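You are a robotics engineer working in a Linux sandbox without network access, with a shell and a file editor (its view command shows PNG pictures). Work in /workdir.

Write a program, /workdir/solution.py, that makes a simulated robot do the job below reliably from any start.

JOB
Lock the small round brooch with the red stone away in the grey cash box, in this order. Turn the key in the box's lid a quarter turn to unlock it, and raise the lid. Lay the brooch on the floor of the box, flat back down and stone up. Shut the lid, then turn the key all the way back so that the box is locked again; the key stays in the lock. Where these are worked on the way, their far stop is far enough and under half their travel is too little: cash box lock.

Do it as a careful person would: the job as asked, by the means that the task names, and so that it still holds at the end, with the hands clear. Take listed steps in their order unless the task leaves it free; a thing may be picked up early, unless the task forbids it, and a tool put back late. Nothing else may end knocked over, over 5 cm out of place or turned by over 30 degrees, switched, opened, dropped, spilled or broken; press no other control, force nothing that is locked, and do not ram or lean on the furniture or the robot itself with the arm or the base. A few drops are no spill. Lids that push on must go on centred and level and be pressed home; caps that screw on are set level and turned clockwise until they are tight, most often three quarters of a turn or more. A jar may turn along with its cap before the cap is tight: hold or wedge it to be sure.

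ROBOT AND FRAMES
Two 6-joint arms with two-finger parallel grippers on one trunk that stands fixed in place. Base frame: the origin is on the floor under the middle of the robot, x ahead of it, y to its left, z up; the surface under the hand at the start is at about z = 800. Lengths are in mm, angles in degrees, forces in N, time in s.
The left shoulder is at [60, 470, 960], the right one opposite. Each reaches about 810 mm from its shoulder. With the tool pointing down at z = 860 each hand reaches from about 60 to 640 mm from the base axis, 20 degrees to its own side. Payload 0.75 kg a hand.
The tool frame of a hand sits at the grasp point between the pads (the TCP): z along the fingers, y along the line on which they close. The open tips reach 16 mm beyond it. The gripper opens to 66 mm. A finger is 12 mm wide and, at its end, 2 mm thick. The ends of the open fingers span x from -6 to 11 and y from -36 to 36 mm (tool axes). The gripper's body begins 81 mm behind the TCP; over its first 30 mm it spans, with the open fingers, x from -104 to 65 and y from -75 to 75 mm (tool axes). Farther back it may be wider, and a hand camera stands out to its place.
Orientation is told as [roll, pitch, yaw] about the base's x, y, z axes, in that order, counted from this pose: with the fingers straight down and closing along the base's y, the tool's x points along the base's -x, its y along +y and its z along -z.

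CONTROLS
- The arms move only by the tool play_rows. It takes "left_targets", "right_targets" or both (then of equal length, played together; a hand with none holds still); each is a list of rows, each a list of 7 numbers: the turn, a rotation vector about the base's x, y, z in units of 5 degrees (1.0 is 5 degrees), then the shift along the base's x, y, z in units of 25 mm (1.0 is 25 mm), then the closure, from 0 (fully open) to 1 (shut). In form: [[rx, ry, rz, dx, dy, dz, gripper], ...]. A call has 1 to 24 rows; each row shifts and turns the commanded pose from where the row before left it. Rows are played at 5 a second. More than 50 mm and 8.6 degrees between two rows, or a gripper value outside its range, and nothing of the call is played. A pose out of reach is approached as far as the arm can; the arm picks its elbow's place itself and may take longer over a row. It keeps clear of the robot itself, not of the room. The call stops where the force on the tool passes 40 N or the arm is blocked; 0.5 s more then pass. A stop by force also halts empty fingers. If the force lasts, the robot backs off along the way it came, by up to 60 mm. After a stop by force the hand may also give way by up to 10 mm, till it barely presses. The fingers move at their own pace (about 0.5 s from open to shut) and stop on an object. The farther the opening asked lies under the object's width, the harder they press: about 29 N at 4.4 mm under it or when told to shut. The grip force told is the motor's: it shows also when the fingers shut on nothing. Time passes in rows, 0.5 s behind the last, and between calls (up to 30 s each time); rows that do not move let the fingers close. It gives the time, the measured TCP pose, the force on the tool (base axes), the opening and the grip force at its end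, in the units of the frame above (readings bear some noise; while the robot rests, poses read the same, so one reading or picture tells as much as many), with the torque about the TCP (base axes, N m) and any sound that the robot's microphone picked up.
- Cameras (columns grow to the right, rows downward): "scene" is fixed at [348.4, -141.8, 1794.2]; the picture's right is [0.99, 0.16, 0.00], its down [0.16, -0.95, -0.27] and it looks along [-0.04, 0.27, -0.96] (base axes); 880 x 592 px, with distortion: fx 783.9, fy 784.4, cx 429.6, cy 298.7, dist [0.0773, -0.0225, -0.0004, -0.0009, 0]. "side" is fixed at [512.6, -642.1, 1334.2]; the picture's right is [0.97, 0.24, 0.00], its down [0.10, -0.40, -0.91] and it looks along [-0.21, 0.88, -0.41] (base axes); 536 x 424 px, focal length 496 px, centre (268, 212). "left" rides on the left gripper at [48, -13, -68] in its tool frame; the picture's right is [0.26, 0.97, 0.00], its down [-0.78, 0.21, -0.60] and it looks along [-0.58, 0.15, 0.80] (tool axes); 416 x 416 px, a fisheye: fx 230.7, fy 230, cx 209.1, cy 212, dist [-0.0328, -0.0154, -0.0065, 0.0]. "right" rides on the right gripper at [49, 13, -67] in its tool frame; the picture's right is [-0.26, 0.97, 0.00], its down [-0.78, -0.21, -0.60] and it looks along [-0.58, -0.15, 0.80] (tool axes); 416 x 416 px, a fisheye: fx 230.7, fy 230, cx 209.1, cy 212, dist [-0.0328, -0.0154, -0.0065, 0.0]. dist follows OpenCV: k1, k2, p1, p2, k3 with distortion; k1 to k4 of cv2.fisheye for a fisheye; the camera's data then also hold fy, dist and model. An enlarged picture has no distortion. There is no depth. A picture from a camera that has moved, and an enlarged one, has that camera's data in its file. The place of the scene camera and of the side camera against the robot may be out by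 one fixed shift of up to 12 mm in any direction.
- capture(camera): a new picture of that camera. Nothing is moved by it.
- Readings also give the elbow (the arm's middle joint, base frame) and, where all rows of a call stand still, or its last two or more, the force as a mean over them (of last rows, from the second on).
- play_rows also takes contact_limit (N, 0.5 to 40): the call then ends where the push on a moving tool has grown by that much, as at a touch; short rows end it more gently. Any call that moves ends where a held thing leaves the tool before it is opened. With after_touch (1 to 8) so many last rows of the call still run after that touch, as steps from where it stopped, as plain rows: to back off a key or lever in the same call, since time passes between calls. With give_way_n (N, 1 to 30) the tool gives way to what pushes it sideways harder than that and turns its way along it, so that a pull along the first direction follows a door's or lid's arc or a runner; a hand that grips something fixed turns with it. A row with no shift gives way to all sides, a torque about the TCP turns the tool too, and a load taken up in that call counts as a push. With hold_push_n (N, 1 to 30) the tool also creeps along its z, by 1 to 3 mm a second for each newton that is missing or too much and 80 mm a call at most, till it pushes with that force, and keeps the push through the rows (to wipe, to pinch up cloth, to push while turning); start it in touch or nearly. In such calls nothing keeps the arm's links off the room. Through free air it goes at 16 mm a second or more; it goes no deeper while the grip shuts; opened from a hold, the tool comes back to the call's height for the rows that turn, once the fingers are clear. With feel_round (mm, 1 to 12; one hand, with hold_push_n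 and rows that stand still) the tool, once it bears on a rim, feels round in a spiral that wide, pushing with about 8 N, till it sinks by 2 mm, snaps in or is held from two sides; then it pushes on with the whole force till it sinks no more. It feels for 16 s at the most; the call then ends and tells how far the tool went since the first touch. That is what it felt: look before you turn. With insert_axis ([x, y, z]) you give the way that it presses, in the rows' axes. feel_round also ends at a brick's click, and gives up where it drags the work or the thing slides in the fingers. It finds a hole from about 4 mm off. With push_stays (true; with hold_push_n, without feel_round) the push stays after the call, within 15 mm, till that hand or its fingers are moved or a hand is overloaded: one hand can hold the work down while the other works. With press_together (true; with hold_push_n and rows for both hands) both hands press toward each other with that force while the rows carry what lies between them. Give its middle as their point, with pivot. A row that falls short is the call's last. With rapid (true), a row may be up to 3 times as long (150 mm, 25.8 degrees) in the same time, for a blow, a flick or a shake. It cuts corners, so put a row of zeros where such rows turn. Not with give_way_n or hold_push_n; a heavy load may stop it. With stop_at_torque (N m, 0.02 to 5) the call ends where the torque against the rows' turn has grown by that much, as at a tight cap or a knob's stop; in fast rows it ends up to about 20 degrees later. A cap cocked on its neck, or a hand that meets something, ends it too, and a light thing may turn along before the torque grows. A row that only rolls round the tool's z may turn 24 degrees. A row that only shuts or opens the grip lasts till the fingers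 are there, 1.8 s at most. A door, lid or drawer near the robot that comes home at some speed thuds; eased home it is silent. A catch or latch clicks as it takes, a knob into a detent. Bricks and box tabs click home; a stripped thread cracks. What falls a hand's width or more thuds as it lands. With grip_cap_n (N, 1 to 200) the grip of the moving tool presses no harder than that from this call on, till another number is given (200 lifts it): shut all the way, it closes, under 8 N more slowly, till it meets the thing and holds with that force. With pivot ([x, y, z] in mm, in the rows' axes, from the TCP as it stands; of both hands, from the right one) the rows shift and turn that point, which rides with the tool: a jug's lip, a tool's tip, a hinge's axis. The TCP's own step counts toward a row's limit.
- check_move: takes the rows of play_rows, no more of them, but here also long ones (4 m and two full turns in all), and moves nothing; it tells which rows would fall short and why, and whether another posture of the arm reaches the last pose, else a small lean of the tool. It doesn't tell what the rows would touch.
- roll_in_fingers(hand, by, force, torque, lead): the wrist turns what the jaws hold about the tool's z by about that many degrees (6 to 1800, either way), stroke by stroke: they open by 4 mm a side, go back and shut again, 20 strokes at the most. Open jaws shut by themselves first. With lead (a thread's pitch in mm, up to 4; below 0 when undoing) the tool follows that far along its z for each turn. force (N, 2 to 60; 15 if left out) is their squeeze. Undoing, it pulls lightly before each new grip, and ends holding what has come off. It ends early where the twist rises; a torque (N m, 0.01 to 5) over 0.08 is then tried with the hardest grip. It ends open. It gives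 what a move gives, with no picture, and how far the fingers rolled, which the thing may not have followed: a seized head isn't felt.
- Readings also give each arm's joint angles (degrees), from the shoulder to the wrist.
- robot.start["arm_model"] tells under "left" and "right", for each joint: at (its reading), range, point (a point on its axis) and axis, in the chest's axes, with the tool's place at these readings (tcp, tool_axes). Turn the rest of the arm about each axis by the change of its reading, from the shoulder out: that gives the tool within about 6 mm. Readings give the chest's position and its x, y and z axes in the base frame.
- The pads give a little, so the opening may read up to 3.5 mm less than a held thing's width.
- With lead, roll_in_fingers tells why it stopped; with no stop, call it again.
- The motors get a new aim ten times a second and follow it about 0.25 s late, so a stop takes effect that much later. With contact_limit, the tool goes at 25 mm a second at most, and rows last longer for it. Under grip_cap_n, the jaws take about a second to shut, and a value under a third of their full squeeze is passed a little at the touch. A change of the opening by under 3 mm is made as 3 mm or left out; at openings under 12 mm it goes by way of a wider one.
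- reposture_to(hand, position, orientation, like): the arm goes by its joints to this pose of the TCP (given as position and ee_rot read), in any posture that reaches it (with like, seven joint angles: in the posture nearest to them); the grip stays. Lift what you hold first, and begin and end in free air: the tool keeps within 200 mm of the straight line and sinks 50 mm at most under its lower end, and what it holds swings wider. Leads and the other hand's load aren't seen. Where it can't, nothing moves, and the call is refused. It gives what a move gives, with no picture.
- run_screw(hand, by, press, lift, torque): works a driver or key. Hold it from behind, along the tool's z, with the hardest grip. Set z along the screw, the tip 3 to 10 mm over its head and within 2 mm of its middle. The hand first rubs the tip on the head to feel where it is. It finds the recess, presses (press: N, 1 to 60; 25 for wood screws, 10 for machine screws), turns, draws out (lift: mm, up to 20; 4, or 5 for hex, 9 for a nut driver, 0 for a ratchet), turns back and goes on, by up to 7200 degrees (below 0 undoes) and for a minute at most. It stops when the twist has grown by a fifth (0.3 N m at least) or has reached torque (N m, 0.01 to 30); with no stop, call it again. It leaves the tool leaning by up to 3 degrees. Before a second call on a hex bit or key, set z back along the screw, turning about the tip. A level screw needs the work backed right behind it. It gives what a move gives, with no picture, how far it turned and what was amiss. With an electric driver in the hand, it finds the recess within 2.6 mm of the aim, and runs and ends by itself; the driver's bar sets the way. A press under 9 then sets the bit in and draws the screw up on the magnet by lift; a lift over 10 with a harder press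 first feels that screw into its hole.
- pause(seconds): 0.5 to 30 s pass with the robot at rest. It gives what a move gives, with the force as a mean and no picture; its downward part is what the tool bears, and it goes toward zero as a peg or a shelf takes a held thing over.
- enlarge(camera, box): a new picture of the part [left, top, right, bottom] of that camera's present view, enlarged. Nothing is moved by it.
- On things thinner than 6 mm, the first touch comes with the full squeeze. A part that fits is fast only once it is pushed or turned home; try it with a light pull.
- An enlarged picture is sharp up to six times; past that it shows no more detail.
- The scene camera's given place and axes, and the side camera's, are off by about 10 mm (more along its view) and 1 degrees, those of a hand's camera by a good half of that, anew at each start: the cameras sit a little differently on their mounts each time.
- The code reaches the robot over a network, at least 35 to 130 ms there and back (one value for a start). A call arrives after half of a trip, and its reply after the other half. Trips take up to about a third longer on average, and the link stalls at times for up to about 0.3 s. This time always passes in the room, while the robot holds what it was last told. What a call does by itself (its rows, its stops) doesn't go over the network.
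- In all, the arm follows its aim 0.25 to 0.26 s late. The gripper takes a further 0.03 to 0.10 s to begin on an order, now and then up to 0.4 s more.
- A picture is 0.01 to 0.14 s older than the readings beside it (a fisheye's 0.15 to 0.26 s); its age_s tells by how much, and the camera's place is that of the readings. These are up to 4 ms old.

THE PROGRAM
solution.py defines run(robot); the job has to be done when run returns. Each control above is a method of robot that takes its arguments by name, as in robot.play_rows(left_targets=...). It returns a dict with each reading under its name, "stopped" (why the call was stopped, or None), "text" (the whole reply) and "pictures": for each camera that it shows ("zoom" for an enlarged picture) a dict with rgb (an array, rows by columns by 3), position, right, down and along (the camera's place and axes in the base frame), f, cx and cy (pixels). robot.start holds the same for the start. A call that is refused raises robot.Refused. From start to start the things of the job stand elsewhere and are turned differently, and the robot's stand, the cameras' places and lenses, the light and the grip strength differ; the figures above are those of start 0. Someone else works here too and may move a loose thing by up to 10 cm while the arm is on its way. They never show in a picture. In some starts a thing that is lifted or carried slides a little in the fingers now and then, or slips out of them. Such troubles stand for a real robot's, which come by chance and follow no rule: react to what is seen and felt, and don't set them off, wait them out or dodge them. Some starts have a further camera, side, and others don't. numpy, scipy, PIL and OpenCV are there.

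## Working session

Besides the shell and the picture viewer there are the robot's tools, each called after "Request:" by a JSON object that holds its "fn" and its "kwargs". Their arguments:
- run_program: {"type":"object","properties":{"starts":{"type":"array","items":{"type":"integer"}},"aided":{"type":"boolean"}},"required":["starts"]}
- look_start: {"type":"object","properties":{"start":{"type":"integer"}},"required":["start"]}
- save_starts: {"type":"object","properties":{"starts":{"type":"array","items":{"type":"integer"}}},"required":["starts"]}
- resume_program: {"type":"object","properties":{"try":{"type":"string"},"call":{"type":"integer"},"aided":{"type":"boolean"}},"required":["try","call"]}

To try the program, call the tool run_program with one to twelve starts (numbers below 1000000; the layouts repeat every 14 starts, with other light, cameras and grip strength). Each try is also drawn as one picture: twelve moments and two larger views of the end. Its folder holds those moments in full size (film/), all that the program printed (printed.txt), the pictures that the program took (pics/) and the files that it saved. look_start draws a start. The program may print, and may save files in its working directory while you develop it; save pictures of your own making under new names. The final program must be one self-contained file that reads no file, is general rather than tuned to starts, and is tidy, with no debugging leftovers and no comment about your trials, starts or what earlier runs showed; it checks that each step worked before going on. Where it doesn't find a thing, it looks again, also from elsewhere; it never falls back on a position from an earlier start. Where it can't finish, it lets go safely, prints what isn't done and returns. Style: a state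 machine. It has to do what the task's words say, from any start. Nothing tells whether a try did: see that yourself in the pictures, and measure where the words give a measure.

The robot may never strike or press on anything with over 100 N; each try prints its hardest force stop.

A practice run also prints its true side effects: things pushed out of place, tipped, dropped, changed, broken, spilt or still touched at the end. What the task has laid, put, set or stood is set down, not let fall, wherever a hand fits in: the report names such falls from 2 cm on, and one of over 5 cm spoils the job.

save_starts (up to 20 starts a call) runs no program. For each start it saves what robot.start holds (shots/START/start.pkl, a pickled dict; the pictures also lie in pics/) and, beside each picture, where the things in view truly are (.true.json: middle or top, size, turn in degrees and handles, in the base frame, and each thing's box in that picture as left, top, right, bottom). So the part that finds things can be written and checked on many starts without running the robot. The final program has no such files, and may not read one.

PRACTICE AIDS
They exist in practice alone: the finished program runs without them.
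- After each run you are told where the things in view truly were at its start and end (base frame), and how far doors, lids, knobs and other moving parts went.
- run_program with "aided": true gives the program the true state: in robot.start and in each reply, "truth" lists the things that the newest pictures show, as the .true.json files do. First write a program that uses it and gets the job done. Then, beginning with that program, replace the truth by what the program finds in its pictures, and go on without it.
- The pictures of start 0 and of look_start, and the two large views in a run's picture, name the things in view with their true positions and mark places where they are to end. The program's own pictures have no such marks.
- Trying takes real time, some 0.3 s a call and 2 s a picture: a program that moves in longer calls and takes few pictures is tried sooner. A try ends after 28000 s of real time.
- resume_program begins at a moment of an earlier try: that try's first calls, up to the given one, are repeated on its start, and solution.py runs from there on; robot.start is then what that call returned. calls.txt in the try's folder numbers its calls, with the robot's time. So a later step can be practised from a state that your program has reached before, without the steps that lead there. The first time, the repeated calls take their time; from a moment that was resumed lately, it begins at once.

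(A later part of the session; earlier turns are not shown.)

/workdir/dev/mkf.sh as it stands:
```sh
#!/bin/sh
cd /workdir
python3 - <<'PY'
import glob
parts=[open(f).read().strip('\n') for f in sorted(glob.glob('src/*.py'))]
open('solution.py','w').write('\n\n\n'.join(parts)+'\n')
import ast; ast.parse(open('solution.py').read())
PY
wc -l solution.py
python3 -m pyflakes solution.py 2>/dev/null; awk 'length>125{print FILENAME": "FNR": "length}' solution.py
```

```bash
cd /workdir && dev/mkf.sh && md5sum solution.py dev/solution_040.py
```

```text
1267 solution.py
9ebc6d91884ca45f253366978f732270  solution.py
9ebc6d91884ca45f253366978f732270  dev/solution_040.py
```

Request:
{"fn": "run_program", "kwargs": {"starts": [20007,31011,42007,53012,64018,75023,86028,97033,108026,219035,330038,441047]}}

```text
start 20007: the program ran to its end; ended at 181 s after 116 calls; force stops 0; side effects: none; picture: runs/046_start20007/film.png
truly, at the start (base frame, mm): cash box lock middle [495.0, -124.0, 877.0], turned to -0.0 degrees (shut 0.0, open 90.0); cash box lid middle [548.0, -124.0, 878.0], turned to -0.0 degrees (shut 0.0, open 100.0); brooch middle [413.0, -96.0, 806.0], turned 53.0 degrees; cash box key middle [495.0, -124.0, 901.0], turned 90.0 degrees; moisture meter switch middle [450.0, 149.0, 833.0], slid to 0.0 (shut 0.0, open 22.0); moisture meter middle [469.0, 108.0, 812.0], turned -70.0 degrees; stuffed envelope middle [450.0, -394.0, 812.0], turned -90.0 degrees; cash box middle [550.0, -124.0, 830.0], turned -90.0 degrees; stuffed envelope middle [450.0, -394.0, 804.0], turned -90.0 degrees
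truly, at the end (base frame, mm): cash box lock middle [495.0, -125.0, 877.0], turned to -0.0 degrees (shut 0.0, open 90.0); cash box lid middle [548.0, -124.0, 878.0], turned to -0.0 degrees (shut 0.0, open 100.0); brooch middle [550.0, -146.0, 810.0], turned 93.0 degrees; stuffed envelope middle [450.0, -394.0, 812.0], turned -90.0 degrees; stuffed envelope middle [450.0, -394.0, 804.0], turned -90.0 degrees; cash box key middle [495.0, -125.0, 901.0], turned 90.0 degrees; moisture meter switch middle [450.0, 149.0, 833.0], slid to 0.0 (shut 0.0, open 22.0); moisture meter middle [469.0, 108.0, 812.0], turned -70.0 degrees; cash box middle [550.0, -124.0, 830.0], turned -90.0 degrees; stored box middle [730.0, 256.0, 950.0], turned 90.0 degrees
truly, parts that move: cash box lock turns from 0 (shut) to 90 (open) degrees: -0 at the start, -0 to 90 on the way, -0 at the end; cash box lid turns from 0 (shut) to 100 (open) degrees: -0 at the start, -0 to 100 on the way, -0 at the end; moisture meter switch slides from 0 (shut) to 22 (open) mm: 0 at the start, 0 to 0 on the way, 0 at the end
The brooch is locked away in the cash box.

start 31011: the program ran to its end; ended at 183 s after 109 calls; force stops 0; side effects: none; picture: runs/046_start31011/film.png
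truly, at the start (base frame, mm): cash box lock middle [495.0, -124.0, 877.0], turned to -0.0 degrees (shut 0.0, open 90.0); cash box lid middle [548.0, -124.0, 878.0], turned to -0.0 degrees (shut 0.0, open 100.0); brooch middle [413.0, -96.0, 806.0], turned 53.0 degrees; cash box key middle [495.0, -124.0, 901.0], turned 90.0 degrees; moisture meter switch middle [450.0, 149.0, 833.0], slid to 0.0 (shut 0.0, open 22.0); moisture meter middle [469.0, 108.0, 812.0], turned -70.0 degrees; stuffed envelope middle [450.0, -394.0, 812.0], turned -90.0 degrees; stuffed envelope middle [450.0, -394.0, 804.0], turned -90.0 degrees; cash box middle [550.0, -124.0, 830.0], turned -90.0 degrees
truly, at the end (base frame, mm): cash box lock middle [495.0, -124.0, 877.0], turned to -0.0 degrees (shut 0.0, open 90.0); cash box lid middle [548.0, -124.0, 878.0], turned to -0.0 degrees (shut 0.0, open 100.0); brooch middle [552.0, -148.0, 810.0], turned 96.0 degrees; stuffed envelope middle [450.0, -394.0, 812.0], turned -90.0 degrees; stuffed envelope middle [450.0, -394.0, 804.0], turned -90.0 degrees; cash box key middle [495.0, -124.0, 901.0], turned 90.0 degrees; moisture meter switch middle [450.0, 149.0, 833.0], slid to 0.0 (shut 0.0, open 22.0); moisture meter middle [469.0, 108.0, 812.0], turned -70.0 degrees; cash box middle [550.0, -124.0, 830.0], turned -90.0 degrees; stored box middle [730.0, 256.0, 950.0], turned 90.0 degrees
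truly, parts that move: cash box lock turns from 0 (shut) to 90 (open) degrees: -0 at the start, -0 to 90 on the way, -0 at the end; cash box lid turns from 0 (shut) to 100 (open) degrees: -0 at the start, -0 to 100 on the way, -0 at the end; moisture meter switch slides from 0 (shut) to 22 (open) mm: 0 at the start, 0 to 0 on the way, 0 at the end
The brooch is locked away in the cash box.

start 42007: the program ran to its end; ended at 175 s after 103 calls; force stops 0; side effects: none; picture: runs/046_start42007/film.png
truly, at the start (base frame, mm): cash box lock middle [445.0, -150.0, 877.0], turned to -0.0 degrees (shut 0.0, open 90.0); cash box lid middle [498.0, -150.0, 878.0], turned to -0.0 degrees (shut 0.0, open 100.0); brooch middle [329.0, -102.0, 806.0], turned 168.0 degrees; cash box key middle [445.0, -150.0, 901.0], turned 90.0 degrees; cash box middle [500.0, -150.0, 830.0], turned -90.0 degrees; stuffed envelope middle [400.0, -420.0, 812.0], turned -90.0 degrees; stuffed envelope middle [400.0, -420.0, 804.0], turned -90.0 degrees; stored box middle [680.0, 230.0, 950.0], turned 90.0 degrees
truly, at the end (base frame, mm): cash box lock middle [445.0, -151.0, 877.0], turned to -0.0 degrees (shut 0.0, open 90.0); cash box lid middle [498.0, -150.0, 878.0], turned to -0.0 degrees (shut 0.0, open 100.0); brooch middle [500.0, -171.0, 810.0], turned -146.0 degrees; stuffed envelope middle [400.0, -420.0, 812.0], turned -90.0 degrees; stuffed envelope middle [400.0, -420.0, 804.0], turned -90.0 degrees; cash box key middle [445.0, -151.0, 901.0], turned 90.0 degrees; moisture meter switch middle [400.0, 123.0, 833.0], slid to 0.0 (shut 0.0, open 22.0); cash box middle [500.0, -150.0, 830.0], turned -90.0 degrees; stored box middle [680.0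, 230.0, 950.0], turned 90.0 degrees; moisture meter middle [419.0, 82.0, 812.0], turned -70.0 degrees; stored box middle [680.0, 230.0, 850.0], turned -90.0 degrees; duster middle [697.0, -448.0, 801.0], its own corners [[792.0, -535.0, 801.0], [785.0, -358.0, 801.0], [608.0, -363.0, 801.0], [614.0, -540.0, 801.0]], 100% lying open
truly, parts that move: cash box lock turns from 0 (shut) to 90 (open) degrees: -0 at the start, -0 to 90 on the way, -0 at the end; cash box lid turns from 0 (shut) to 100 (open) degrees: -0 at the start, -0 to 100 on the way, -0 at the end; moisture meter switch slides from 0 (shut) to 22 (open) mm: 0 at the start, 0 to 0 on the way, 0 at the end
The brooch is locked away in the cash box.

start 53012: the program ran to its end; ended at 171 s after 106 calls; force stops 0; side effects: none; picture: runs/046_start53012/film.png
truly, at the start (base frame, mm): cash box lock middle [445.0, -152.0, 877.0], turned to 0.0 degrees (shut 0.0, open 90.0); cash box lid middle [498.0, -152.0, 878.0], turned to -0.0 degrees (shut 0.0, open 100.0); brooch middle [347.0, -123.0, 806.0], turned 29.0 degrees; cash box key middle [445.0, -152.0, 901.0], turned 90.0 degrees; stuffed envelope middle [400.0, -422.0, 812.0], turned -90.0 degrees; stuffed envelope middle [400.0, -422.0, 804.0], turned -90.0 degrees; cash box middle [500.0, -152.0, 830.0], turned -90.0 degrees
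truly, at the end (base frame, mm): cash box lock middle [445.0, -153.0, 877.0], turned to -0.0 degrees (shut 0.0, open 90.0); cash box lid middle [499.0, -152.0, 878.0], turned to -0.0 degrees (shut 0.0, open 100.0); brooch middle [500.0, -174.0, 810.0], turned 73.0 degrees; stuffed envelope middle [400.0, -422.0, 812.0], turned -90.0 degrees; stuffed envelope middle [400.0, -422.0, 804.0], turned -90.0 degrees; cash box key middle [445.0, -153.0, 901.0], turned 90.0 degrees; moisture meter switch middle [400.0, 121.0, 833.0], slid to 0.0 (shut 0.0, open 22.0); cash box middle [500.0, -152.0, 830.0], turned -90.0 degrees; stored box middle [680.0, 228.0, 950.0], turned 90.0 degrees; moisture meter middle [419.0, 80.0, 812.0], turned -70.0 degrees; stored box middle [680.0, 228.0, 850.0], turned -90.0 degrees; duster middle [697.0, -398.0, 801.0], its own corners [[792.0, -485.0, 801.0], [785.0, -308.0, 801.0], [608.0, -313.0, 801.0], [614.0, -490.0, 801.0]], 100% lying open
truly, parts that move: cash box lock turns from 0 (shut) to 90 (open) degrees: 0 at the start, 0 to 90 on the way, -0 at the end; cash box lid turns from 0 (shut) to 100 (open) degrees: -0 at the start, -0 to 100 on the way, -0 at the end; moisture meter switch slides from 0 (shut) to 22 (open) mm: 0 at the start, 0 to 0 on the way, 0 at the end
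The brooch is locked away in the cash box.

start 64018: the program ran to its end; ended at 189 s after 111 calls; force stops 0; side effects: none; picture: runs/046_start64018/film.png
truly, at the start (base frame, mm): cash box lock middle [491.0, 20.0, 877.0], turned to 0.0 degrees (shut 0.0, open 90.0); cash box lid middle [544.0, 20.0, 878.0], turned to -0.0 degrees (shut 0.0, open 100.0); brooch middle [331.0, -62.0, 806.0], turned 84.0 degrees; cash box key middle [491.0, 20.0, 901.0], turned 90.0 degrees; moisture meter switch middle [446.0, 293.0, 833.0], slid to 0.0 (shut 0.0, open 22.0); stuffed envelope middle [446.0, -250.0, 812.0], turned -90.0 degrees; stuffed envelope middle [446.0, -250.0, 804.0], turned -90.0 degrees; moisture meter middle [465.0, 252.0, 812.0], turned -70.0 degrees; cash box middle [546.0, 20.0, 830.0], turned -90.0 degrees
truly, at the end (base frame, mm): cash box lock middle [491.0, 21.0, 877.0], turned to -0.0 degrees (shut 0.0, open 90.0); cash box lid middle [544.0, 21.0, 878.0], turned to -0.0 degrees (shut 0.0, open 100.0); brooch middle [548.0, 40.0, 810.0], turned 42.0 degrees; moisture meter switch middle [446.0, 293.0, 833.0], slid to 0.0 (shut 0.0, open 22.0); moisture meter middle [465.0, 252.0, 812.0], turned -70.0 degrees; stuffed envelope middle [446.0, -250.0, 812.0], turned -90.0 degrees; stuffed envelope middle [446.0, -250.0, 804.0], turned -90.0 degrees; stored box middle [726.0, 400.0, 950.0], turned 90.0 degrees; cash box key middle [491.0, 21.0, 901.0], turned 90.0 degrees; stored box middle [726.0, 400.0, 850.0], turned -90.0 degrees; duster middle [697.0, -398.0, 801.0], its own corners [[792.0, -485.0, 801.0], [785.0, -308.0, 801.0], [608.0, -313.0, 801.0], [614.0, -490.0, 801.0]], 100% lying open
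truly, parts that move: cash box lock turns from 0 (shut) to 90 (open) degrees: 0 at the start, 0 to 90 on the way, -0 at the end; cash box lid turns from 0 (shut) to 100 (open) degrees: -0 at the start, -0 to 100 on the way, -0 at the end; moisture meter switch slides from 0 (shut) to 22 (open) mm: 0 at the start, 0 to 0 on the way, 0 at the end
The brooch is locked away in the cash box.

start 75023: the program ran to its end; ended at 176 s after 108 calls; force stops 0; side effects: none; picture: runs/046_start75023/film.png
truly, at the start (base frame, mm): cash box lock middle [477.0, -30.0, 877.0], turned to 0.0 degrees (shut 0.0, open 90.0); cash box lid middle [530.0, -30.0, 878.0], turned to -0.0 degrees (shut 0.0, open 100.0); brooch middle [322.0, -35.0, 806.0], turned -95.0 degrees; cash box key middle [477.0, -30.0, 901.0], turned 90.0 degrees; stuffed envelope middle [432.0, -300.0, 812.0], turned -90.0 degrees; moisture meter switch middle [432.0, 243.0, 833.0], slid to 0.0 (shut 0.0, open 22.0); stuffed envelope middle [432.0, -300.0, 804.0], turned -90.0 degrees; moisture meter middle [451.0, 202.0, 812.0], turned -70.0 degrees; cash box middle [532.0, -30.0, 830.0], turned -90.0 degrees
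truly, at the end (base frame, mm): cash box lock middle [477.0, -30.0, 877.0], turned to -0.0 degrees (shut 0.0, open 90.0); cash box lid middle [530.0, -30.0, 878.0], turned to -0.0 degrees (shut 0.0, open 100.0); brooch middle [533.0, -51.0, 810.0], turned -50.0 degrees; stuffed envelope middle [432.0, -300.0, 812.0], turned -90.0 degrees; stuffed envelope middle [432.0, -300.0, 804.0], turned -90.0 degrees; moisture meter switch middle [432.0, 243.0, 833.0], slid to 0.0 (shut 0.0, open 22.0); moisture meter middle [451.0, 202.0, 812.0], turned -70.0 degrees; stored box middle [712.0, 350.0, 950.0], turned 90.0 degrees; cash box key middle [477.0, -30.0, 901.0], turned 90.0 degrees; stored box middle [712.0, 350.0, 850.0], turned -90.0 degrees; duster middle [697.0, -448.0, 801.0], its own corners [[792.0, -535.0, 801.0], [785.0, -358.0, 801.0], [608.0, -363.0, 801.0], [615.0, -540.0, 801.0]], 100% lying open
truly, parts that move: cash box lock turns from 0 (shut) to 90 (open) degrees: 0 at the start, 0 to 90 on the way, -0 at the end; cash box lid turns from 0 (shut) to 100 (open) degrees: -0 at the start, -0 to 100 on the way, -0 at the end; moisture meter switch slides from 0 (shut) to 22 (open) mm: 0 at the start, 0 to 0 on the way, 0 at the end
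The brooch is locked away in the cash box.

start 86028: the program ran to its end; ended at 188 s after 111 calls; force stops 0; side effects: none; picture: runs/046_start86028/film.png
truly, at the start (base frame, mm): cash box lock middle [495.0, 55.0, 877.0], turned to -0.0 degrees (shut 0.0, open 90.0); cash box lid middle [548.0, 55.0, 878.0], turned to -0.0 degrees (shut 0.0, open 100.0); brooch middle [402.0, -19.0, 806.0], turned 148.0 degrees; cash box key middle [495.0, 55.0, 901.0], turned 90.0 degrees; moisture meter switch middle [450.0, 328.0, 833.0], slid to 0.0 (shut 0.0, open 22.0); moisture meter middle [469.0, 287.0, 812.0], turned -70.0 degrees; stuffed envelope middle [450.0, -215.0, 812.0], turned -90.0 degrees; stuffed envelope middle [450.0, -215.0, 804.0], turned -90.0 degrees; cash box middle [550.0, 55.0, 830.0], turned -90.0 degrees
truly, at the end (base frame, mm): cash box lock middle [501.0, 54.0, 877.0], turned to -0.0 degrees (shut 0.0, open 90.0); cash box lid middle [554.0, 54.0, 878.0], turned to -0.0 degrees (shut 0.0, open 100.0); brooch middle [557.0, 78.0, 810.0], turned 105.0 degrees; moisture meter switch middle [450.0, 328.0, 833.0], slid to 0.0 (shut 0.0, open 22.0); moisture meter middle [469.0, 287.0, 812.0], turned -70.0 degrees; stuffed envelope middle [450.0, -215.0, 812.0], turned -90.0 degrees; stuffed envelope middle [450.0, -215.0, 804.0], turned -90.0 degrees; stored box middle [730.0, 435.0, 950.0], turned 90.0 degrees; cash box key middle [501.0, 54.0, 901.0], turned 90.0 degrees; stored box middle [730.0, 435.0, 850.0], turned -90.0 degrees
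truly, parts that move: cash box lock turns from 0 (shut) to 90 (open) degrees: -0 at the start, -0 to 90 on the way, -0 at the end; cash box lid turns from 0 (shut) to 100 (open) degrees: -0 at the start, -0 to 100 on the way, -0 at the end; moisture meter switch slides from 0 (shut) to 22 (open) mm: 0 at the start, 0 to 0 on the way, 0 at the end
The brooch is locked away in the cash box.

start 97033: the program ran to its end; ended at 167 s after 104 calls; force stops 0; side effects: none; picture: runs/046_start97033/film.png
truly, at the start (base frame, mm): cash box lock middle [495.0, 82.0, 877.0], turned to 0.0 degrees (shut 0.0, open 90.0); cash box lid middle [548.0, 82.0, 878.0], turned to -0.0 degrees (shut 0.0, open 100.0); brooch middle [361.0, 65.0, 806.0], turned -141.0 degrees; cash box key middle [495.0, 82.0, 901.0], turned 90.0 degrees; stuffed envelope middle [450.0, -188.0, 812.0], turned -90.0 degrees; moisture meter switch middle [450.0, 355.0, 833.0], slid to 0.0 (shut 0.0, open 22.0); stuffed envelope middle [450.0, -188.0, 804.0], turned -90.0 degrees; moisture meter middle [469.0, 314.0, 812.0], turned -70.0 degrees; cash box middle [550.0, 82.0, 830.0], turned -90.0 degrees
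truly, at the end (base frame, mm): cash box lock middle [495.0, 83.0, 877.0], turned to -0.0 degrees (shut 0.0, open 90.0); cash box lid middle [548.0, 82.0, 878.0], turned to -0.0 degrees (shut 0.0, open 100.0); brooch middle [551.0, 103.0, 810.0], turned 175.0 degrees; moisture meter switch middle [450.0, 355.0, 833.0], slid to 0.0 (shut 0.0, open 22.0); moisture meter middle [469.0, 314.0, 812.0], turned -70.0 degrees; stuffed envelope middle [450.0, -188.0, 812.0], turned -90.0 degrees; stuffed envelope middle [450.0, -188.0, 804.0], turned -90.0 degrees; cash box key middle [495.0, 83.0, 901.0], turned 90.0 degrees; stored box middle [730.0, 462.0, 950.0], turned 90.0 degrees
truly, parts that move: cash box lock turns from 0 (shut) to 90 (open) degrees: 0 at the start, 0 to 90 on the way, -0 at the end; cash box lid turns from 0 (shut) to 100 (open) degrees: -0 at the start, -0 to 100 on the way, -0 at the end; moisture meter switch slides from 0 (shut) to 22 (open) mm: 0 at the start, 0 to 0 on the way, 0 at the end
The brooch is locked away in the cash box.

start 108026: the program ran to its end; ended at 178 s after 110 calls; force stops 0; side effects: none; picture: runs/046_start108026/film.png
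truly, at the start (base frame, mm): cash box lock middle [495.0, 72.0, 877.0], turned to -0.0 degrees (shut 0.0, open 90.0); cash box lid middle [548.0, 72.0, 878.0], turned to -0.0 degrees (shut 0.0, open 100.0); brooch middle [388.0, 10.0, 806.0], turned -134.0 degrees; cash box key middle [495.0, 72.0, 901.0], turned 90.0 degrees; moisture meter switch middle [450.0, 345.0, 833.0], slid to 0.0 (shut 0.0, open 22.0); stuffed envelope middle [450.0, -198.0, 812.0], turned -90.0 degrees; moisture meter middle [469.0, 304.0, 812.0], turned -70.0 degrees; stuffed envelope middle [450.0, -198.0, 804.0], turned -90.0 degrees; cash box middle [550.0, 72.0, 830.0], turned -90.0 degrees
truly, at the end (base frame, mm): cash box lock middle [495.0, 73.0, 877.0], turned to -0.0 degrees (shut 0.0, open 90.0); cash box lid middle [548.0, 73.0, 878.0], turned to -0.0 degrees (shut 0.0, open 100.0); brooch middle [552.0, 95.0, 810.0], turned -176.0 degrees; moisture meter switch middle [450.0, 345.0, 833.0], slid to 0.0 (shut 0.0, open 22.0); moisture meter middle [469.0, 304.0, 812.0], turned -70.0 degrees; stuffed envelope middle [450.0, -198.0, 812.0], turned -90.0 degrees; stuffed envelope middle [450.0, -198.0, 804.0], turned -90.0 degrees; cash box key middle [495.0, 73.0, 901.0], turned 90.0 degrees; stored box middle [730.0, 452.0, 950.0], turned 90.0 degrees; stored box middle [730.0, 452.0, 850.0], turned -90.0 degrees
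truly, parts that move: cash box lock turns from 0 (shut) to 90 (open) degrees: -0 at the start, -0 to 90 on the way, -0 at the end; cash box lid turns from 0 (shut) to 100 (open) degrees: -0 at the start, -0 to 100 on the way, -0 at the end; moisture meter switch slides from 0 (shut) to 22 (open) mm: 0 at the start, 0 to 0 on the way, 0 at the end
The brooch is locked away in the cash box.

start 219035: the program ran to its end; ended at 176 s after 107 calls; force stops 0; side effects: none; picture: runs/046_start219035/film.png
truly, at the start (base frame, mm): cash box lock middle [445.0, -67.0, 877.0], turned to -0.0 degrees (shut 0.0, open 90.0); cash box lid middle [498.0, -67.0, 878.0], turned to -0.0 degrees (shut 0.0, open 100.0); brooch middle [330.0, -143.0, 806.0], turned 155.0 degrees; cash box key middle [445.0, -67.0, 901.0], turned 90.0 degrees; moisture meter switch middle [400.0, 206.0, 833.0], slid to 0.0 (shut 0.0, open 22.0); moisture meter middle [419.0, 165.0, 812.0], turned -70.0 degrees; stuffed envelope middle [400.0, -337.0, 812.0], turned -90.0 degrees; stuffed envelope middle [400.0, -337.0, 804.0], turned -90.0 degrees; cash box middle [500.0, -67.0, 830.0], turned -90.0 degrees
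truly, at the end (base frame, mm): cash box lock middle [445.0, -67.0, 877.0], turned to -0.0 degrees (shut 0.0, open 90.0); cash box lid middle [498.0, -67.0, 878.0], turned to -0.0 degrees (shut 0.0, open 100.0); brooch middle [500.0, -89.0, 810.0], turned -160.0 degrees; stuffed envelope middle [400.0, -337.0, 812.0], turned -90.0 degrees; stuffed envelope middle [400.0, -337.0, 804.0], turned -90.0 degrees; moisture meter switch middle [400.0, 206.0, 833.0], slid to 0.0 (shut 0.0, open 22.0); moisture meter middle [419.0, 165.0, 812.0], turned -70.0 degrees; stored box middle [680.0, 313.0, 950.0], turned 90.0 degrees; cash box key middle [445.0, -67.0, 901.0], turned 90.0 degrees; stored box middle [680.0, 313.0, 850.0], turned -90.0 degrees; cash box middle [500.0, -67.0, 830.0], turned -90.0 degrees
truly, parts that move: cash box lock turns from 0 (shut) to 90 (open) degrees: -0 at the start, -0 to 90 on the way, -0 at the end; cash box lid turns from 0 (shut) to 100 (open) degrees: -0 at the start, -0 to 100 on the way, -0 at the end; moisture meter switch slides from 0 (shut) to 22 (open) mm: 0 at the start, 0 to 0 on the way, 0 at the end
The brooch is locked away in the cash box.

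start 330038: the program ran to its end; ended at 180 s after 106 calls; force stops 0; side effects: none; picture: runs/046_start330038/film.png
truly, at the start (base frame, mm): cash box lock middle [495.0, 72.0, 877.0], turned to -0.0 degrees (shut 0.0, open 90.0); cash box lid middle [548.0, 72.0, 878.0], turned to -0.0 degrees (shut 0.0, open 100.0); brooch middle [388.0, 10.0, 806.0], turned -134.0 degrees; cash box key middle [495.0, 72.0, 901.0], turned 90.0 degrees; stuffed envelope middle [450.0, -198.0, 812.0], turned -90.0 degrees; moisture meter switch middle [450.0, 345.0, 833.0], slid to 0.0 (shut 0.0, open 22.0); stuffed envelope middle [450.0, -198.0, 804.0], turned -90.0 degrees; moisture meter middle [469.0, 304.0, 812.0], turned -70.0 degrees; cash box middle [550.0, 72.0, 830.0], turned -90.0 degrees
truly, at the end (base frame, mm): cash box lock middle [495.0, 72.0, 877.0], turned to -0.0 degrees (shut 0.0, open 90.0); cash box lid middle [549.0, 72.0, 878.0], turned to -0.0 degrees (shut 0.0, open 100.0); brooch middle [551.0, 98.0, 810.0], turned -170.0 degrees; moisture meter switch middle [450.0, 345.0, 833.0], slid to 0.0 (shut 0.0, open 22.0); moisture meter middle [469.0, 304.0, 812.0], turned -70.0 degrees; stuffed envelope middle [450.0, -198.0, 812.0], turned -90.0 degrees; stuffed envelope middle [450.0, -198.0, 804.0], turned -90.0 degrees; cash box key middle [495.0, 72.0, 901.0], turned 90.0 degrees; stored box middle [730.0, 452.0, 950.0], turned 90.0 degrees; stored box middle [730.0, 452.0, 850.0], turned -90.0 degrees
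truly, parts that move: cash box lock turns from 0 (shut) to 90 (open) degrees: -0 at the start, -0 to 90 on the way, -0 at the end; cash box lid turns from 0 (shut) to 100 (open) degrees: -0 at the start, -0 to 100 on the way, -0 at the end; moisture meter switch slides from 0 (shut) to 22 (open) mm: 0 at the start, 0 to 0 on the way, 0 at the end
The brooch is locked away in the cash box.

start 441047: the program ran to its end; ended at 178 s after 109 calls; force stops 0; side effects: none; picture: runs/046_start441047/film.png
truly, at the start (base frame, mm): cash box lock middle [445.0, -67.0, 877.0], turned to -0.0 degrees (shut 0.0, open 90.0); cash box lid middle [498.0, -67.0, 878.0], turned to -0.0 degrees (shut 0.0, open 100.0); brooch middle [330.0, -143.0, 806.0], turned 155.0 degrees; cash box key middle [445.0, -67.0, 901.0], turned 90.0 degrees; stored box middle [680.0, 313.0, 950.0], turned 90.0 degrees; stuffed envelope middle [400.0, -337.0, 812.0], turned -90.0 degrees; stuffed envelope middle [400.0, -337.0, 804.0], turned -90.0 degrees; cash box middle [500.0, -67.0, 830.0], turned -90.0 degrees; moisture meter switch middle [400.0, 206.0, 833.0], slid to 0.0 (shut 0.0, open 22.0); stored box middle [680.0, 313.0, 850.0], turned -90.0 degrees; moisture meter middle [419.0, 165.0, 812.0], turned -70.0 degrees
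truly, at the end (base frame, mm): cash box lock middle [445.0, -67.0, 877.0], turned to -0.0 degrees (shut 0.0, open 90.0); cash box lid middle [498.0, -67.0, 878.0], turned to -0.0 degrees (shut 0.0, open 100.0); brooch middle [500.0, -87.0, 810.0], turned -161.0 degrees; stuffed envelope middle [400.0, -337.0, 812.0], turned -90.0 degrees; stuffed envelope middle [400.0, -337.0, 804.0], turned -90.0 degrees; moisture meter switch middle [400.0, 206.0, 833.0], slid to 0.0 (shut 0.0, open 22.0); moisture meter middle [419.0, 165.0, 812.0], turned -70.0 degrees; stored box middle [680.0, 313.0, 950.0], turned 90.0 degrees; cash box key middle [445.0, -67.0, 901.0], turned 90.0 degrees; stored box middle [680.0, 313.0, 850.0], turned -90.0 degrees; cash box middle [500.0, -67.0, 830.0], turned -90.0 degrees
truly, parts that move: cash box lock turns from 0 (shut) to 90 (open) degrees: -0 at the start, -0 to 90 on the way, -0 at the end; cash box lid turns from 0 (shut) to 100 (open) degrees: -0 at the start, -0 to 100 on the way, -0 at the end; moisture meter switch slides from 0 (shut) to 22 (open) mm: 0 at the start, 0 to 0 on the way, 0 at the end
The brooch is locked away in the cash box.
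```

```bash
cd /workdir && python3 - <<'E'
import glob,cv2,numpy as np
tiles=[]
for d in sorted(glob.glob('runs/046_start*'),key=lambda d:int(d.split('start')[1])):
    ps=sorted(p for p in glob.glob(d+'/pics/*.png') if ('left' in p or 'right' in p) and '000_' not in p)
    print(d,len(ps))
    a=cv2.resize(cv2.imread(ps[12] if len(ps)<=21 else ps[-8]),(220,220))
    b=cv2.imread(sorted(glob.glob(d+'/film/*.png'))[-1]); b=cv2.resize(b,(327,220),interpolation=cv2.INTER_AREA)
    im=np.hstack([a,b]); cv2.putText(im,d.split('start')[1],(3,18),0,.6,(0,255,255),2); tiles.append(im)
cv2.imwrite('dev/inbox_046.png',np.vstack([np.hstack(tiles[i:i+3]) for i in range(0,12,3)]))
E
grep -n -i "open(\|pickle\|imread\|imwrite\|truth\|debug\|dbg\|trial\|earlier run\|start [0-9]\|sleep" solution.py; grep -n "^import\|^from\|print(" solution.py; md5sum solution.py runs/046_start20007/solution.py runs/040_start98/solution.py; cat runs/04[016]_start*/printed.txt | sort | uniq -c
```

```text
runs/046_start20007 22
runs/046_start31011 20
runs/046_start42007 21
runs/046_start53012 21
runs/046_start64018 20
runs/046_start75023 20
runs/046_start86028 20
runs/046_start97033 20
runs/046_start108026 20
runs/046_start219035 21
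runs/046_start330038 20
runs/046_start441047 20
6:from collections import namedtuple
7:from itertools import cycle, product
9:import cv2
10:import numpy as np
11:from scipy.spatial.transform import Rotation
929:                print(f"{state.__name__}: {trouble}")
1250:        print("The brooch is locked away in the cash box.")
1258:            print(f"give_up: {trouble}")
1263:        print("Not done:", ", ".join(step for step, done in steps.items() if not done) or "draw the hand back")
9ebc6d91884ca45f253366978f732270  solution.py
9ebc6d91884ca45f253366978f732270  runs/046_start20007/solution.py
9ebc6d91884ca45f253366978f732270  runs/040_start98/solution.py
     36 The brooch is locked away in the cash box.
      1 lay_brooch: stopped in row 9 (right hand): the held thing left the tool; the commanded pose is now the measured one
      1 pick_brooch: stopped in row 8 (left hand): the held thing left the tool; the commanded pose is now the measured one
```

View /workdir/dev/inbox_046.png

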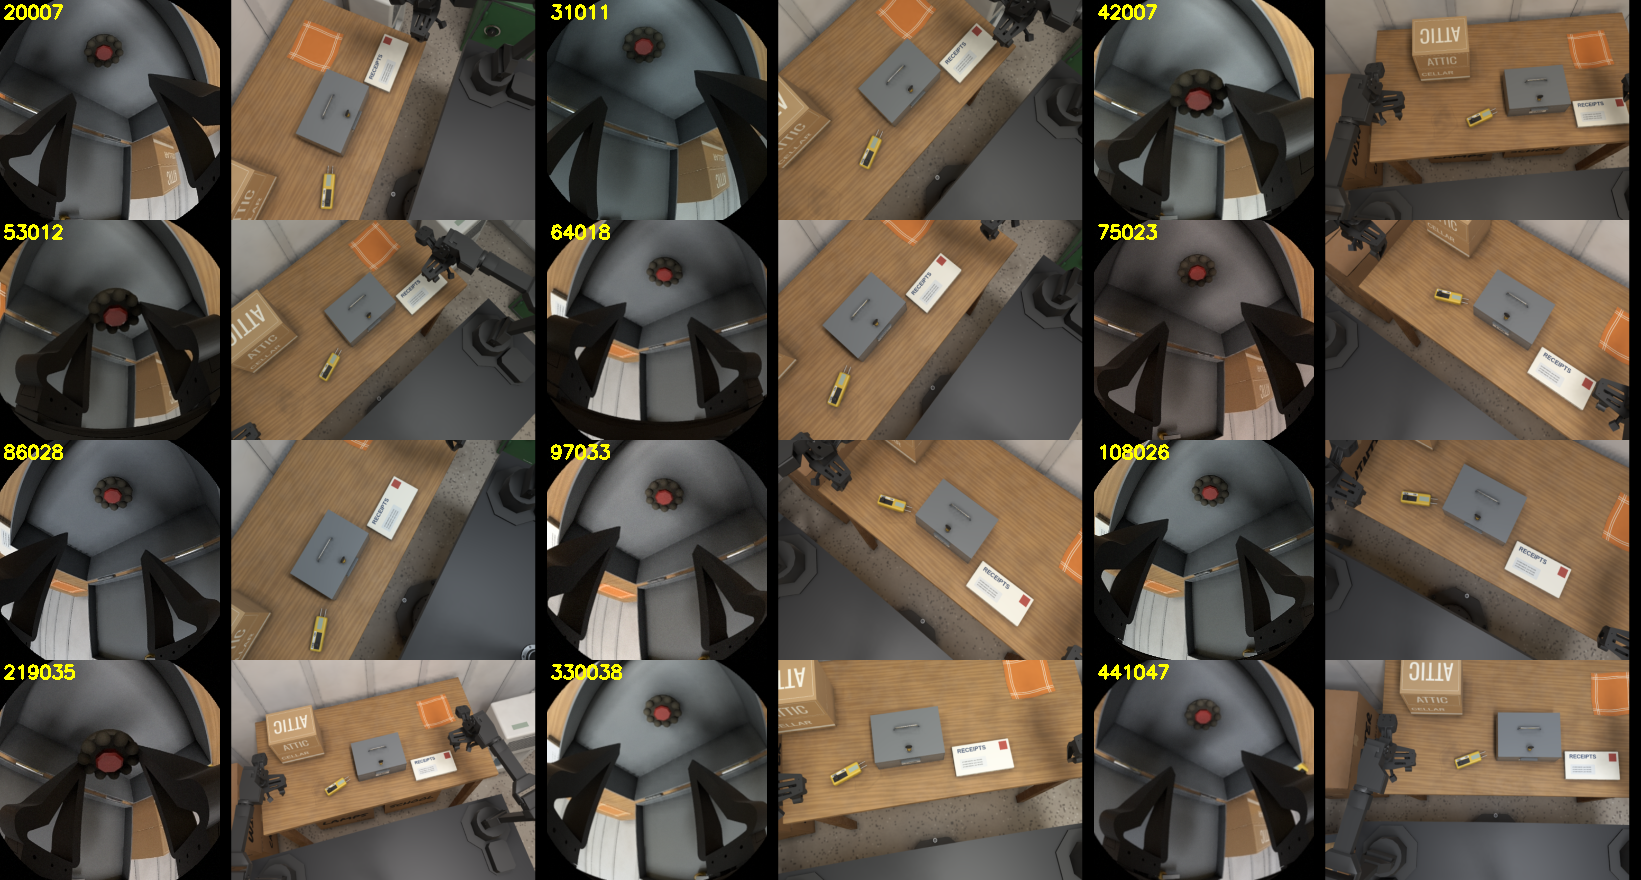

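```bash
cd /workdir && python3 - <<'E'
import glob,cv2,numpy as np
t=[]
for s in (42007,53012,219035):
    ps=sorted(p for p in glob.glob('runs/046_start%d/pics/*.png'%s) if ('left' in p or 'right' in p) and '000_' not in p)
    im=cv2.resize(cv2.imread(ps[13]),(280,280)); cv2.putText(im,str(s),(3,18),0,.6,(0,255,255),2); t.append(im)
cv2.imwrite('dev/inbox_046b.png',np.hstack(t))
print(sorted({int(d.split('start')[1])%14 for d in glob.glob('runs/04[016]_start*')}))
E
md5sum solution.py
```

```text
[0, 1, 2, 3, 4, 5, 6, 7, 8, 9, 10, 11, 12, 13]
9ebc6d91884ca45f253366978f732270  solution.py
```

View /workdir/dev/inbox_046b.png

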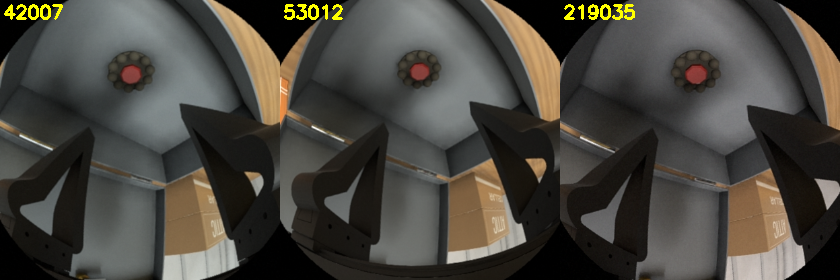

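```bash
cd /workdir && md5sum solution.py runs/04[016]_start*/solution.py | awk '{print $1}' | sort | uniq -c && python3 -c "import solution; print(callable(solution.run))"
```

```text
     37 9ebc6d91884ca45f253366978f732270
True
```

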